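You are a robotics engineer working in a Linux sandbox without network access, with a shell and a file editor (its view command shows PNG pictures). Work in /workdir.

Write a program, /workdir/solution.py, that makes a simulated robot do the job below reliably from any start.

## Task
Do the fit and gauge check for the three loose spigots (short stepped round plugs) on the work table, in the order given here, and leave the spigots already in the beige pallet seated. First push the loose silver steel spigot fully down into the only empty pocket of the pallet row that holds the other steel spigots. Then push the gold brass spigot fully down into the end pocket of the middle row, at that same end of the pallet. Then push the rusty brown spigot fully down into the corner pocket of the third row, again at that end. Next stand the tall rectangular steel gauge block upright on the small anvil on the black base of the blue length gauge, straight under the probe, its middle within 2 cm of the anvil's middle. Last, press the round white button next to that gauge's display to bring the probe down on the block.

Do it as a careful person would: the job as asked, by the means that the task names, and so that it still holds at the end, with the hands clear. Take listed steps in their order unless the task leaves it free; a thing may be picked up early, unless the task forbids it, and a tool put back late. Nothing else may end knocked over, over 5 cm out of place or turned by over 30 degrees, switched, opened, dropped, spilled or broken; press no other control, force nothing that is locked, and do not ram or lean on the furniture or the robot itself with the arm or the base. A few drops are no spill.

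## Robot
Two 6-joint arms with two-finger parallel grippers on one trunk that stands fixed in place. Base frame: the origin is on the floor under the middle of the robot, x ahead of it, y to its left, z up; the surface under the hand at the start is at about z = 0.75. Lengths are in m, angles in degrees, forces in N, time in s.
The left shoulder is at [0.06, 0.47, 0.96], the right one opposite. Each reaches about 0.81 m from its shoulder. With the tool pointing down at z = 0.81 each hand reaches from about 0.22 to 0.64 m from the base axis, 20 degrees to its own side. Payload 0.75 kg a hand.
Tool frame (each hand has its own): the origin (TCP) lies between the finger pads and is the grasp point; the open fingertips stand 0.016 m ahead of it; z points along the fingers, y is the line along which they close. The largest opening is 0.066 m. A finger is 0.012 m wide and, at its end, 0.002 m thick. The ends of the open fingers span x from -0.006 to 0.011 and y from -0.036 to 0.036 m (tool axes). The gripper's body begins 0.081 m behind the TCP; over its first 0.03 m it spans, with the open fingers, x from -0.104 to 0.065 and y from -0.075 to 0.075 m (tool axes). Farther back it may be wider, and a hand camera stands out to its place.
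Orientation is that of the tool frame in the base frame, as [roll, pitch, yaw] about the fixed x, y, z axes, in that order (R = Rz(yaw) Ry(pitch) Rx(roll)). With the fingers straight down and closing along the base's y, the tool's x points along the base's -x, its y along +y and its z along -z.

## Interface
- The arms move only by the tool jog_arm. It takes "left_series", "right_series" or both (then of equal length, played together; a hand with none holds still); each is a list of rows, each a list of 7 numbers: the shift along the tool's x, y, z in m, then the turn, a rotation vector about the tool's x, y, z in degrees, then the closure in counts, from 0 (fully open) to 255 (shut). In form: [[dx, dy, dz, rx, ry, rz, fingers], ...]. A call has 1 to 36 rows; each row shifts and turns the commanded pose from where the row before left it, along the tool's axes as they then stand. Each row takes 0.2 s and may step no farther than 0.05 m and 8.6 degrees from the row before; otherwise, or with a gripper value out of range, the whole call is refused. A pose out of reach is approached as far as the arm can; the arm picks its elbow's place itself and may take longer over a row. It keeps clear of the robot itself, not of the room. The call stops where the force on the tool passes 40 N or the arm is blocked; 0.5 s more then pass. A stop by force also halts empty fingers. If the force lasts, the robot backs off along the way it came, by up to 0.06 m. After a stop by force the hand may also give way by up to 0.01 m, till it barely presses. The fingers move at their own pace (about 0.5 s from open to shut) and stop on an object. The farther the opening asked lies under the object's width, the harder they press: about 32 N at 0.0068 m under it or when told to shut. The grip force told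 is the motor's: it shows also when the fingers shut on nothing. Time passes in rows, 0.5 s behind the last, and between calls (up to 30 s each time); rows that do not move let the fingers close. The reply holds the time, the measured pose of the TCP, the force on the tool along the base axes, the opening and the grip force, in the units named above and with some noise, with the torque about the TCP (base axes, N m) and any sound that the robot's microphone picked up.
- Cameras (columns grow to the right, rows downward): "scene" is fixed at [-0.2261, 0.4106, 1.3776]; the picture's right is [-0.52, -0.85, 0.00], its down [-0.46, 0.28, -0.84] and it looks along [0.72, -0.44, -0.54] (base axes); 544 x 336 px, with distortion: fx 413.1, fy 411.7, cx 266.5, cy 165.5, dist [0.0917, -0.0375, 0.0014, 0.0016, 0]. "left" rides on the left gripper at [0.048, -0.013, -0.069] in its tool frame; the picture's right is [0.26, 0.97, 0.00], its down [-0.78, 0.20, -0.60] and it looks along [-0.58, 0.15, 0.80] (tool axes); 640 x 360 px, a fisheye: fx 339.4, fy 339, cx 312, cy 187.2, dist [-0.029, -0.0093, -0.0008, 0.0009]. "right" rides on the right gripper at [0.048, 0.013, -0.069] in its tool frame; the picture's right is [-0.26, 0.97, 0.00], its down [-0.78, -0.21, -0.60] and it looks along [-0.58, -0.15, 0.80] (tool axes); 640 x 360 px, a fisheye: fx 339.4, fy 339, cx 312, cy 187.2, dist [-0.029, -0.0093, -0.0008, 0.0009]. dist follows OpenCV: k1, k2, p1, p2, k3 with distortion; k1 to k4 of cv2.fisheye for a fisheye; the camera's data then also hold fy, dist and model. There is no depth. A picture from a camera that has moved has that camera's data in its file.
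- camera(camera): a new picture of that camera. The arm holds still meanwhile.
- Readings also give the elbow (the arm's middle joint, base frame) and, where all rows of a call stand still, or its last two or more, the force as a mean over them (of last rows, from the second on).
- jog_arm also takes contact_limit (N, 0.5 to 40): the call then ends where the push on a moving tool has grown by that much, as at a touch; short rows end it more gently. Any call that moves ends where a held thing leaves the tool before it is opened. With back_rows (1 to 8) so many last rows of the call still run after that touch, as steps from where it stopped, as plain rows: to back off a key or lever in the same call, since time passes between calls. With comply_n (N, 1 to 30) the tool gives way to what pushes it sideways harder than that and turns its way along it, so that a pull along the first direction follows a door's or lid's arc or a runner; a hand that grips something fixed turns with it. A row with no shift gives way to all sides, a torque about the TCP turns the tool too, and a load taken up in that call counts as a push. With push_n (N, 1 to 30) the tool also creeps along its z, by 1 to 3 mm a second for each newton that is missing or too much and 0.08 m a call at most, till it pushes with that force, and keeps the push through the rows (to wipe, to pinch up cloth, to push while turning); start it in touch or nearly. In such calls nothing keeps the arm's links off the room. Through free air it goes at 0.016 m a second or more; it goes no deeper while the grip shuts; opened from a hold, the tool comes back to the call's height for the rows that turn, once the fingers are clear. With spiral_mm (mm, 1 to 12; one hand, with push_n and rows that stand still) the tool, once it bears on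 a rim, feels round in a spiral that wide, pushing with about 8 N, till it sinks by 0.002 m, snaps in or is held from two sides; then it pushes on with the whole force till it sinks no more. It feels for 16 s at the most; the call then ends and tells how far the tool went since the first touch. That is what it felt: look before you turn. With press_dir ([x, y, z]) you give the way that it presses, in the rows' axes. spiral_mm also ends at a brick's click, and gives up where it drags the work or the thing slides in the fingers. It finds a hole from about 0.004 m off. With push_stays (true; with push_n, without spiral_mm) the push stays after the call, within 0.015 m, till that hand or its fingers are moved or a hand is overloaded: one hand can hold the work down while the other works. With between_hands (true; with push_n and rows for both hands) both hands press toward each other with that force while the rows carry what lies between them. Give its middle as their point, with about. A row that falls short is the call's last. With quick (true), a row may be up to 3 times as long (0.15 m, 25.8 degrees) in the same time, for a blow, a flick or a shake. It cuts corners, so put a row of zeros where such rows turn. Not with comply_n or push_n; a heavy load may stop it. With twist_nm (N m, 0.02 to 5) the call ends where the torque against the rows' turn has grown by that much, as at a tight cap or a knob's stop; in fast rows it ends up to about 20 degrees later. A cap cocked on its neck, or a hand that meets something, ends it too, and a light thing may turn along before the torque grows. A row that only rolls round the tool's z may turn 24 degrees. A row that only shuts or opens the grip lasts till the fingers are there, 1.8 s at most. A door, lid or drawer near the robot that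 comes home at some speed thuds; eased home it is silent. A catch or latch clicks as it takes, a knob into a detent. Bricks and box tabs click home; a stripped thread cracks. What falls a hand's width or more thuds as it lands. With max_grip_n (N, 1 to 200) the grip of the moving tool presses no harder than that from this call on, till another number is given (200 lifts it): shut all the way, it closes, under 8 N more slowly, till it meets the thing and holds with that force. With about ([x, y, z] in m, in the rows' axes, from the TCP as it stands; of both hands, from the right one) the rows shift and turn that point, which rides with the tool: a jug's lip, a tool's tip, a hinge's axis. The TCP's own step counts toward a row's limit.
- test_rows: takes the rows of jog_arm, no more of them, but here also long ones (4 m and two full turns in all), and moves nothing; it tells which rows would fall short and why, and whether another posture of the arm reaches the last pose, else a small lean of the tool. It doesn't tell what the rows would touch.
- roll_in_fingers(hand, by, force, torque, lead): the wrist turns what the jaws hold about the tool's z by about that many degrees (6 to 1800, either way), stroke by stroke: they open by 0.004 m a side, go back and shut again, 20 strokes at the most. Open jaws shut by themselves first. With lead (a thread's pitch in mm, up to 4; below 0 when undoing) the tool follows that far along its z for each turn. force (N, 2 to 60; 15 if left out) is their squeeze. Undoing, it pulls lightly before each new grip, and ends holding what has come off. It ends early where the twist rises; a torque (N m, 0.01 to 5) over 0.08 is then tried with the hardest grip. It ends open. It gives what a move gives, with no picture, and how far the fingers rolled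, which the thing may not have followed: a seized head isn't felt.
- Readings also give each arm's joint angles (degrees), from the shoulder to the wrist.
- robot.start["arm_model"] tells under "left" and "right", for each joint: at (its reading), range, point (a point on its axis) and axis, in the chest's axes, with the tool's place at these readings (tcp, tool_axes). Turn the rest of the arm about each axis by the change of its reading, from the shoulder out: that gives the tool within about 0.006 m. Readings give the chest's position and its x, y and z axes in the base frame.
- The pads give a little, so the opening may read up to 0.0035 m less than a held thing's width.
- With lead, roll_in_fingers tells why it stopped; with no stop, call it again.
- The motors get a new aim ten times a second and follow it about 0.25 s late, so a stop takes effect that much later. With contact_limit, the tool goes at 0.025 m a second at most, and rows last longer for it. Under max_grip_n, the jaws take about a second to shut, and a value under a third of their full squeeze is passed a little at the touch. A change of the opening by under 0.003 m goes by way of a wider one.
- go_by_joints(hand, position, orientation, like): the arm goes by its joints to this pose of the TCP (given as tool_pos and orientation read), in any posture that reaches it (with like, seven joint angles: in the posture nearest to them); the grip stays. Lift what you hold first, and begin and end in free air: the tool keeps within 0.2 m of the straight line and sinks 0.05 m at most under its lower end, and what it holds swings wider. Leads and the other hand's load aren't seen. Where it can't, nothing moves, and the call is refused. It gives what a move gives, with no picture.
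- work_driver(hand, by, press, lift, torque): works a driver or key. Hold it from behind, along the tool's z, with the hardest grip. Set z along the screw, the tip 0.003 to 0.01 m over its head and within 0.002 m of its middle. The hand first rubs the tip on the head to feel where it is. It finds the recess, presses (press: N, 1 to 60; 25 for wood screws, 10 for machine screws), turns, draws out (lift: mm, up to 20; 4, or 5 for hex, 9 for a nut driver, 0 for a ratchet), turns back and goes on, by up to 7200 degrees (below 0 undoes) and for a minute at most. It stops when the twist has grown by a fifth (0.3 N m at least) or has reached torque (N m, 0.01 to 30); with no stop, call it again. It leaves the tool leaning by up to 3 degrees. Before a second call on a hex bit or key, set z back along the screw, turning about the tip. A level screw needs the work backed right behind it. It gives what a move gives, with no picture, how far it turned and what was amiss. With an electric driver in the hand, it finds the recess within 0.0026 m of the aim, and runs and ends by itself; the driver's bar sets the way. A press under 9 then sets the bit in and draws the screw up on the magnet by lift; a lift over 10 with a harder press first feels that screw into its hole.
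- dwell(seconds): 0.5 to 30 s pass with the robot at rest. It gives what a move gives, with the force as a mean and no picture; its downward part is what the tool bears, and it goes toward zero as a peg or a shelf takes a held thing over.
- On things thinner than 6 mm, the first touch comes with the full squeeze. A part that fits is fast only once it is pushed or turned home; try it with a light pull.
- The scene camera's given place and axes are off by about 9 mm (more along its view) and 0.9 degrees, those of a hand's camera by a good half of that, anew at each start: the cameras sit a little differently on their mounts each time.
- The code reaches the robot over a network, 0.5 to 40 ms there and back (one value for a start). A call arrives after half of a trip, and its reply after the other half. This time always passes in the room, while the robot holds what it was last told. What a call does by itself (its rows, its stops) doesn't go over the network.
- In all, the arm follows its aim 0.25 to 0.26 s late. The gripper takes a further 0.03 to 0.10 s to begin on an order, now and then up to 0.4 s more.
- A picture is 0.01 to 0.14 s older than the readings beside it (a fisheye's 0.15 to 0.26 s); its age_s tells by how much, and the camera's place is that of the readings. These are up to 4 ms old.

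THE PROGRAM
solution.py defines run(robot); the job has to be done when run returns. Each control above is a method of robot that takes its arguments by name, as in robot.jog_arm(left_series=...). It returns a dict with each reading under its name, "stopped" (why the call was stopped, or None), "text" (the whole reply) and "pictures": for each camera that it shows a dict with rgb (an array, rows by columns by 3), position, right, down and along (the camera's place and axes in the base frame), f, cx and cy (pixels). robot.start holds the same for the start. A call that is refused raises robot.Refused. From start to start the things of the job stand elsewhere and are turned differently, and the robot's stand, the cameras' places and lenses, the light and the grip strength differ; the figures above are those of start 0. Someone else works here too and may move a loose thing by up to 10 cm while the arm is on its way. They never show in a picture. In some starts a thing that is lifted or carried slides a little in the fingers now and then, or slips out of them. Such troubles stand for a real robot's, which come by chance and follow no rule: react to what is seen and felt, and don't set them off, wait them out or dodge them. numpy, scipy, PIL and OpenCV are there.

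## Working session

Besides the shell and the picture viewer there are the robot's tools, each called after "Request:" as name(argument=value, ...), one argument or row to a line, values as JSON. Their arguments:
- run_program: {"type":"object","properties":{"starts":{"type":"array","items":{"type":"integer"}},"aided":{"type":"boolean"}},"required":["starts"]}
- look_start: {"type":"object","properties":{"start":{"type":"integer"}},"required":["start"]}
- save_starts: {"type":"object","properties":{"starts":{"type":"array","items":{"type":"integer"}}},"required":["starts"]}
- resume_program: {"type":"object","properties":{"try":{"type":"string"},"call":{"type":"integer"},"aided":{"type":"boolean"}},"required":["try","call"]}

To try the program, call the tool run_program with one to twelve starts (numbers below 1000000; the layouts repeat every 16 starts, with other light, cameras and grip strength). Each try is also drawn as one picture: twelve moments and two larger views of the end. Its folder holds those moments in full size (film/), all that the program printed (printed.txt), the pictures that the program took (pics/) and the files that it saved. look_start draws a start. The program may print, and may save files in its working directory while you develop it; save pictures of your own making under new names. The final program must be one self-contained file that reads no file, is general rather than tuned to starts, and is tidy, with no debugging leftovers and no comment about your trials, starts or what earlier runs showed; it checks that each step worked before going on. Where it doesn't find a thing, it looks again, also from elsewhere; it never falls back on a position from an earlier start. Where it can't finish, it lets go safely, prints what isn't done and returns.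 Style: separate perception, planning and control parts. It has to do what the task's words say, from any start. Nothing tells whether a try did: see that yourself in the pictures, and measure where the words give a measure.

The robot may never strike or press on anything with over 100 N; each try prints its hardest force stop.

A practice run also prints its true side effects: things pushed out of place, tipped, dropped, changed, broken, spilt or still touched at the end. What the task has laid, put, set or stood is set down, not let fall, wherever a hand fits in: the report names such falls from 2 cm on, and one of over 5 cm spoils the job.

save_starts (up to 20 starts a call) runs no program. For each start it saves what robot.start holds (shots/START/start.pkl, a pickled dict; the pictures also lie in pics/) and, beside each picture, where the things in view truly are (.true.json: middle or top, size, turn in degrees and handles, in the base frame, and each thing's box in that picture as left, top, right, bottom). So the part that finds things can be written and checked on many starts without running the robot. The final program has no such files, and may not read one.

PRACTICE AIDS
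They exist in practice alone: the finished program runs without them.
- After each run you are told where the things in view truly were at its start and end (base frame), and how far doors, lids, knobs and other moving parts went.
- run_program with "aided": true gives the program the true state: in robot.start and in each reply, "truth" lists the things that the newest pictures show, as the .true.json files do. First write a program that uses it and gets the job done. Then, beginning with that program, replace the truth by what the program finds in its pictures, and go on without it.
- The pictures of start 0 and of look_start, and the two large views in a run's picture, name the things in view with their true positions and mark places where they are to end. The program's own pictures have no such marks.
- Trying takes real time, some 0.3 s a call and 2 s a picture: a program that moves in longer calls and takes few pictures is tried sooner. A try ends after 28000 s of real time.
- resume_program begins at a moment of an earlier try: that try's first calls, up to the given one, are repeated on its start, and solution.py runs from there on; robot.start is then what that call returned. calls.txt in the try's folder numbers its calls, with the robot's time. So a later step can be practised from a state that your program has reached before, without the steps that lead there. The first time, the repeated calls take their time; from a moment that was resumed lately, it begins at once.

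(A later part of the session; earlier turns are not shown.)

```bash
cd /workdir/dev && awk '/\[190\]/,/\[209\]/' ../runs/009_start2/printed.txt | cut -c1-190; cat a1.py; python a1.py 009_start2 194 205 | cut -c1-220
```

```text
    [190] drive r n=4 head [ 0 -1  1  0  0  0] err [-0.16  0.05  0.14  0.21  0.11 -0.08] mm [-0.8 -0.8 -0.5] F [12.2, 3.3, -9.2]
  [191 right]
held fit 0.64 0.65 [-0.0006 -0.0003 -0.0006 -0.0161 -0.0084  0.0001] 0.0293
    [192] drive r n=27 head [-1  1 -1  1  1 -1] err [-0.04  0.21 -0.01 -0.1   0.01  0.26] mm [ 0.2 -0.8 -2.3] F [-22.1, -22.2, -0.4]
  [193 right]
held fit 0.65 0.66 [-0.     -0.0009  0.0012  0.0102  0.0053  0.0001] 0.0293
line up ['pallet'] [ 0.0005 -0.0007  0.0099] 0.8885698956221584
    [194] drive r n=2 head [1 1 1 0 0 0] err [-0.01 -0.1  -0.09  0.18  0.11 -0.31] mm [-0.   0.5  1.6] F [-7.6, -7.0, 1.1]
    [195] drive r n=1 head [ 1 -1  0  0  0  0] err [-0.09 -0.1   0.01  0.2  -0.01 -0.25] mm [ 0.6 -0.2  1.1] F [4.1, 3.9, -8.7]
    [196] drive r n=1 head [-1 -1  0  0  0  0] err [ 0.02 -0.1   0.1  -0.03 -0.21  0.17] mm [0.2 0.4 0.7] F [-5.1, -5.5, -8.6]
    [197] drive r n=1 head [ 0  0 -1  0  0  0] err [-0.01  0.08 -0.16 -0.01  0.29 -0.03] mm [-0.2 -0.3 -0.3] F [-11.2, -10.3, -3.8]
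  [198 right]
held fit 0.62 0.66 [-0.     -0.0002  0.0002 -0.0005  0.0027 -0.    ] 0.0293
line up ['pallet'] [0.0011 0.0005 0.0002] 1.002065879092315
    [199] drive r n=1 head [ 1 -1  1  0  0  0] err [-0.03  0.17  0.11  0.14  0.25 -0.18] mm [-1.2 -1.2 -2.9] F [17.6, 17.8, -5.6]
    [200] drive r n=1 head [0 1 1 0 0 0] err [ 0.01 -0.06  0.34 -0.22 -0.07 -0.02] mm [-0.5 -1.3 -1.5] F [4.1, 5.8, 4.1]
    [201] drive r n=1 head [-1 -1  1  0  0  0] err [ 0.1   0.   -0.1  -0.34  0.06  0.32] mm [-0.   0.3  0.4] F [18.8, 20.9, -6.6]
  [202 right]
held fit 0.63 0.66 [ 0.0001  0.     -0.      0.0017 -0.0043 -0.0001] 0.0293
line up ['pallet'] [ 0.001  -0.0001 -0.0005] 1.0002044140917887
    [203] drive r n=2 head [ 1  1 -1  0  0  0] err [ 0.02  0.71 -0.24  0.18  0.9  -0.04] mm [-3.2 -2.  -7.8] F [-16.2, -16.4, 4.7]
down [0.0038 0.0023 0.0099] [-16.2, -16.4, 4.7]
    [204] drive r n=2 head [1 1 1 0 0 0] err [-0.06  0.85 -0.13  0.43  0.21  0.07] mm [-2.  -1.4 -9. ] F [11.3, 11.0, 19.7]
pushed [0.0025 0.0015 0.0081]
  [205 right]
held fit 0.74 0.63 [ 0.0003  0.0014  0.0004  0.0533 -0.024  -0.0002] 0.0295
pushed seen [0.0046 0.0027 0.008 ] 4.659235697268281
    [206] drive r n=1 head [0 0 0 0 0 0] err [-0.01  0.13 -0.1  -0.16 -0.55 -0.4 ] mm [ 1.7  0.9 -0.1] F [-16.5, -17.4, -1.3]
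    [208] drive r n=7 head [ 0 -1  1  0  0  0] err [ 0.02 -0.58 -0.01 -0.32  0.08  0.25] mm [1.  0.3 6.4] F [21.3, 21.4, -4.5]
  [209 right]
placed 0.18 0.70 [-0.0001  0.0007  0.0005]
grasp gauge block right 3.688011307267564 True
    [211] drive r n=18 head [ 1 -1  1 -1  1 -1] err [ 0.1   0.3  -0.17 -0.5  -0.15 -0.03] mm [ 0.8  1.7 -1. ] F [10.7, 13.9, -6.4]
  [212 right]
inspect 0.70 1.00 [-0.0006  0.0016 -0.0003  0.0005  0.0031  0.0065]
    [213] drive r n=6 head [-1  1  1  0  0  0] err [-0.08  0.06 -0.34  0.35 -0.03 -0.09] mm [0.8 0.8 0.3] F [1.2, 3.2, 4.7]
  [214 right]
inspect 0.69 1.00 [-0.0002  0.0001 -0.0016  0.0006  0.0037 -0.0087]
    [215] drive r n=4 head [-1  1 -1  0  0  0] err [ 0.06  0.08 -0.41  0.73  0.81 -0.71] mm [-0.4 -0.9  1. ] F [-9.6, -11.1, 6.9]
  [216 right]
inspect 0.68 0.94 [ 0.0002  0.      0.      0.0015  0.0013 -0.0046]
    [217] drive r n=1 head [-1 -1  1  0  0  0] err [ 0.06  0.18  0.05 -0.08  0.52 -0.09] mm [-0.7 -1.8 -1. ] F [8.4, 10.0, -7.8]
    [218] drive r n=1 head [-1 -1  1  0  0  0] err [-0.05  0.02 -0.16  0.23  0.01 -0.22] mm [0.4 0.2 0.1] F [8.7, 12.4, -8.8]
gap 0.0348 23.8
    [220] drive r n=4 head [ 0 -1  1  0  0  0] err [ 0.03 -0.28  0.82 -0.7   0.07  0.4 ] mm [-1.3 -2.8 -0.1] F [11.3, 13.4, -14.1]
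  [221 right]
held fit 0.80 0.64 [-0.0005 -0.0001 -0.      0.006  -0.0017  0.0049] 0.0348
    [222] drive r n=18 head [ 1  1 -1 -1  1 -1] err [-0.07  0.21  0.8   0.66  0.26 -0.1 ] mm [-4.4 -3.  -9. ] F [-20.5, -12.8, 1.3]
  [223 right]
held fit 0.86 0.63 [ 0.0001 -0.     -0.0001 -0.0012 -0.0056  0.0046] 0.0348
line up [] [0.0049 0.0046 0.0151] 1.4987876775138826
    [224] drive r n=3 head [-1  1  1  0  0  0] err [ 0.08  0.24 -0.41 -0.81  0.3   0.77] mm [1.4 0.  0.5] F [3.2, 3.0, 0.8]
    [225] drive r n=1 head [-1  1 -1  0  0  0] err [-0.06 -0.23  0.11 -0.36 -0.06  0.22] mm [ 0.7 -0.8  2.4] F [-21.7, -11.9, 2.2]
    [226] drive r n=1 head [-1 -1  0  0  0  0] err [-0.09  0.05 -0.05  0.32 -0.03 -0.32] mm [ 0.2 -0.6 -0.5] F [10.8, 5.7, -14.0]
  [227 right]
held fit 0.81 0.63 [-0.0002  0.0001  0.0001  0.0004  0.0033 -0.0029] 0.0348
line up [] [-0.0001  0.0024  0.0004] 0.5208534414115045
    [228] drive r n=1 head [-1 -1  1 -1 -1  1] err [-0.01  0.02  0.33 -0.07  0.07  0.09] mm [-1.4 -1.1 -2.4] F [23.8, 14.1, -12.7]
    [229] drive r n=1 head [-1  0  1  0  0  0] err [-0.    0.    0.03 -0.22 -0.04  0.09] mm [ 0.1 -0.1  0. ] F [13.8, 8.7, -6.6]
  [230 right]
held fit 0.82 0.63 [ 0.      0.0001 -0.      0.0009 -0.0011  0.0006] 0.0348
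line up [] [-0.0003  0.002  -0.0001] 0.1657606946304941
    [231] drive r n=1 head [-1 -1  1  0  0  0] err [ 0.14  0.17 -0.3  -0.27  0.72  0.14] mm [-0.2 -0.4 -0.4] F [14.9, 7.2, -12.5]
    [232] drive r n=1 head [-1 -1  1  0  0  0] err [-0.05  0.01  0.12 -0.06 -0.03  0.07] mm [-0.2 -0.8 -0.9] F [14.0, 7.3, -11.7]
    [233] drive r n=1 head [-1  1  1  0  0  0] err [-0.04  0.02  0.07  0.31 -0.04 -0.49] mm [-0.4 -0.2 -1. ] F [3.9, 3.0, 1.7]
  [234 right]
held fit 0.83 0.62 [-0.0002  0.      0.      0.001   0.0053 -0.0009] 0.0348
line up [] [0.0005 0.0022 0.0006] 0.3653570822235854
    [235] drive r n=1 head [-1 -1  1  0  0  0] err [ 0.15  0.17 -0.18 -0.54  0.43  0.7 ] mm [-0.1  0.1 -0.6] F [14.6, 7.7, -11.8]
  [236 right]
held fit 0.82 0.63 [ 0.0002 -0.0002 -0.0001 -0.0034 -0.0052  0.0039] 0.0348
line up [] [0.0005 0.0024 0.0006] 0.5389781078575362
    [237] drive r n=1 head [-1 -1  1  0  0  0] err [ 0.1   0.23 -0.29 -0.14  0.52  0.1 ] mm [-0.1 -0.3 -1.1] F [13.8, 6.2, -11.3]
    [238] drive r n=1 head [-1  1  0  0  0  0] err [-0.02 -0.18  0.23 -1.09 -0.2   1.1 ] mm [ 0.8 -0.7  1.9] F [-22.3, -13.2, 0.7]
    [239] drive r n=1 head [-1 -1 -1  0  0  0] err [-0.17 -0.14  0.06  0.22  0.01 -0.3 ] mm [ 0.5 -1.7  1. ] F [-5.4, -2.6, -9.7]
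  [240 right]
held fit 0.85 0.63 [-0.      0.0001 -0.      0.0034  0.0002 -0.0018] 0.0348
line up [] [-0.0006  0.0033 -0.0013] 0.24357072300035967
    [241] drive r n=1 head [-1 -1  1  0  0  0] err [-0.03  0.01 -0.02  0.22  0.51 -0.29] mm [-0.6 -1.8 -0.8] F [5.1, 1.1, -10.7]
    [242] drive r n=1 head [-1 -1  1  0  0  0] err [-0.13 -0.08  0.35  0.48 -0.09 -0.5 ] mm [-1.2 -1.4 -1.9] F [15.3, 8.9, -10.4]
    [243] drive r n=1 head [-1 -1  1  0  0  0] err [-0.04 -0.01  0.3  -0.12 -0.05  0.19] mm [-0.9 -1.1 -1.8] F [14.6, 8.0, -11.0]
    [244] drive r n=1 head [-1  1  1  0  0  0] err [ 0.02  0.11  0.03 -0.2  -0.03  0.11] mm [-0.2  0.  -1.3] F [1.3, 0.8, 1.0]
down [0.0002 0.0001 0.0033] [1.3, 0.8, 1.0]
    [245] drive r n=1 head [ 0  1 -1  0  0  0] err [ 0.11  0.23 -0.19 -0.4   0.38  0.65] mm [-0.2 -0.1 -1.4] F [-7.2, -1.2, 9.5]
pushed [0.0003 0.0002 0.0005]
  [246 right]
held fit 0.83 0.63 [-0.     -0.0001  0.     -0.0019  0.0002  0.0026] 0.0348
pushed seen [0.0004 0.0021 0.0004] 0.1658554280673405
    [247] drive r n=1 head [0 0 0 0 0 0] err [ 0.28  0.27 -0.46 -0.19  0.47  0.09] mm [-0.1  2.1 -0.3] F [2.1, 0.7, 0.1]
    [249] drive r n=7 head [ 1 -1  1  0  0  0] err [-0.01 -0.51 -0.24  0.44 -0.23 -0.6 ] mm [1.9 2.  6.9] F [18.2, 9.0, -8.1]
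  [250 right]
placed 0.64 0.60 [0.0022 0.001  0.0003]
    [252] drive r n=29 head [-1  1 -1  1  1 -1] err [ 0.02 -0.08 -0.85  0.08 -0.02 -0.27] mm [4.4 2.5 6. ] F [-17.7, -8.4, 1.4]
  [253 right]
    [254] drive r n=5 head [-1  1  1  0  0  0] err [-0.04 -0.13 -0.35  0.08 -0.34 -0.23] mm [3.1 1.5 3.8] F [2.6, 2.7, 5.8]
    [255] drive r n=1 head [ 0 -1 -1  0  0  0] err [ 0.11  0.12  0.33 -0.5   0.11  0.48] mm [-2.3 -0.7 -3. ] F [-1.9, -1.3, -8.2]
    [256] drive r n=1 head [0 1 1 0 0 0] err [-0.06  0.08 -0.08  0.35  0.05 -0.53] mm [ 0.  -0.2 -0.6] F [4.2, 2.4, 5.4]
  [257 right]
    [258] drive r n=1 head [ 1  1 -1  0  0  0] err [-0.    0.15 -0.31  0.51  0.11 -0.68] mm [ 0.7  0.9 -0.1] F [-9.0, -4.3, 5.2]
    [259] drive r n=1 head [ 1  1 -1  0  0  0] err [ 0.09 -0.14  0.01 -0.11 -0.03  0.12] mm [0.1 1.  1.4] F [-15.8, -8.2, 3.6]
    [260] drive r n=1 head [ 1 -1  0  0  0  0] err [-0.07  0.07  0.23 -0.27 -0.31  0.35] mm [-0.3 -1.  -1.5] F [3.2, 0.5, -8.6]
  [261 right]
  [262] sound heard click
    [262] drive r n=2 head [-1  1 -1  0  0  0] err [-0.06  0.81 -0.51  0.12 -0.16 -0.26] mm [ 1.2  0.3 -5. ] F [-27.7, -11.2, 22.1]
pushed [-0.0011 -0.0002  0.004 ]
press [-0.0011 -0.0002  0.    ] [-27.7, -11.2, 22.1]
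  [263 right]
    [264] drive r n=7 head [ 0 -1  1  0  0  0] err [-0.1   0.01  0.09  0.12 -0.13 -0.38] mm [ 0.  -0.7 -0.5] F [17.4, 8.1, -5.7]
  [265 right]
    [267] drive r n=8 head [-1 -1 -1  1  1 -1] err [ 0.05 -0.11  0.47 -0.05 -0.6  -0.03] mm [-0.4  0.2 -1.2] F [-3.4, 0.2, -10.0]
  [268 right]
    [269] drive r n=25 head [-1 -1  1  0  1 -1] err [ 0.09  0.46 -0.23 -0.05  0.66  0.28] mm [-0.6  0.2 -0.4] F [10.5, 1.4, 6.7]
  [270 scene]
calls 270 cpu 48 wall 888
from rp import *
from lib import *
np.set_printoptions(precision=2,suppress=True,linewidth=220,sign=' ')
import sys
for c in commands(sys.argv[1]):
    if not int(sys.argv[2])<=c['i']<=int(sys.argv[3]): continue
    j=np.array(c['r'][c['hand']+'_joint angles'])[[0,1,3,4,5,6]]
    print(c['i'],'q',(c['after']/DEG).round(1),'d',np.abs(c['after']/DEG)-np.abs(j),'cmdmove',(c['path'][-1]-c['path'][0])/DEG,'move',(c['after']-c['before'])/DEG,'lead',(c['path'][-1]-c['after'])/DEG)
194 q [ 46.6  54.9  53.1   5.5  47.7 -21.1] d [-0.01 -0.14  0.17  0.02 -0.07 -0.01] cmdmove [ 0.56  1.03  0.81 -0.49 -1.46  0.51] move [ 0.19  1.13  0.09 -0.57 -1.17  0.63] lead [ 0.17 -0.86  0.03  0.1  -0.26 -0.02]
195 q [ 46.7  54.8  53.1   5.3  47.7 -20.8] d [ 0.02 -0.18  0.26  0.02 -0.06 -0.06] cmdmove [ 0.03 -2.4  -0.36  0.   -0.    0.  ] move [ 0.13 -0.04 -0.01 -0.2   0.01  0.25] lead [ 0.07 -3.22 -0.32  0.3  -0.27 -0.27]
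196 q [ 46.7  54.8  53.    5.3  48.  -21. ] d [-0.04 -0.19  0.15  0.05 -0.05  0.01] cmdmove [-0.33 -0.1  -0.01  0.   -0.    0.  ] move [-0.06 -0.   -0.1   0.03  0.21 -0.17] lead [-0.19 -3.32 -0.23  0.27 -0.48 -0.1 ]
197 q [ 46.7  54.7  53.    5.4  47.7 -21. ] d [-0.03 -0.17  0.32  0.06 -0.14 -0.02] cmdmove [ 0.14  1.22 -0.56  0.   -0.    0.  ] move [ 0.01 -0.09  0.06  0.01 -0.29  0.03] lead [-0.07 -2.02 -0.85  0.26 -0.19 -0.13]
199 q [ 46.7  54.7  52.5   5.2  47.9 -20.9] d [-0.04 -0.15  0.14  0.13 -0.04  0.05] cmdmove [ 0.1  -1.11  0.51  0.   -0.    0.  ] move [-0.02  0.02 -0.47 -0.13  0.2   0.03] lead [ 0.04 -3.15  0.14  0.39 -0.39 -0.16]
200 q [ 46.7  54.9  52.5   5.5  47.9 -20.9] d [-0.04 -0.13  0.03  0.05  0.03  0.03] cmdmove [-0.11  2.36  0.34  0.   -0.    0.  ] move [ 0.01  0.12 -0.01  0.22  0.07  0.02] lead [-0.07 -0.92  0.48  0.17 -0.46 -0.18]
201 q [ 46.5  54.8  52.9   5.8  47.9 -21.2] d [ 0.01 -0.06  0.12 -0.   -0.02 -0.05] cmdmove [-0.18 -2.26  0.29  0.   -0.    0.  ] move [-0.15 -0.03  0.38  0.34 -0.06 -0.32] lead [-0.1  -3.15  0.38 -0.17 -0.4   0.14]
203 q [ 46.5  56.5  51.4   5.7  47.4 -21.4] d [-0.03 -0.18  0.28  0.11 -0.12  0.09] cmdmove [ 0.12  4.61 -3.    0.   -0.    0.  ] move [-0.04  1.67 -1.54 -0.09 -0.5  -0.15] lead [ 0.06 -0.22 -1.08 -0.09  0.1   0.28]
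204 q [ 46.6  56.4  51.9   5.3  47.2 -21.5] d [ 0.02 -0.18  0.25 -0.02 -0.13 -0.04] cmdmove [ 0.08  2.04  2.93  0.   -0.    0.  ] move [ 0.15 -0.1   0.47 -0.43 -0.21 -0.07] lead [-0.01  1.92  1.38  0.34  0.3   0.36]
```

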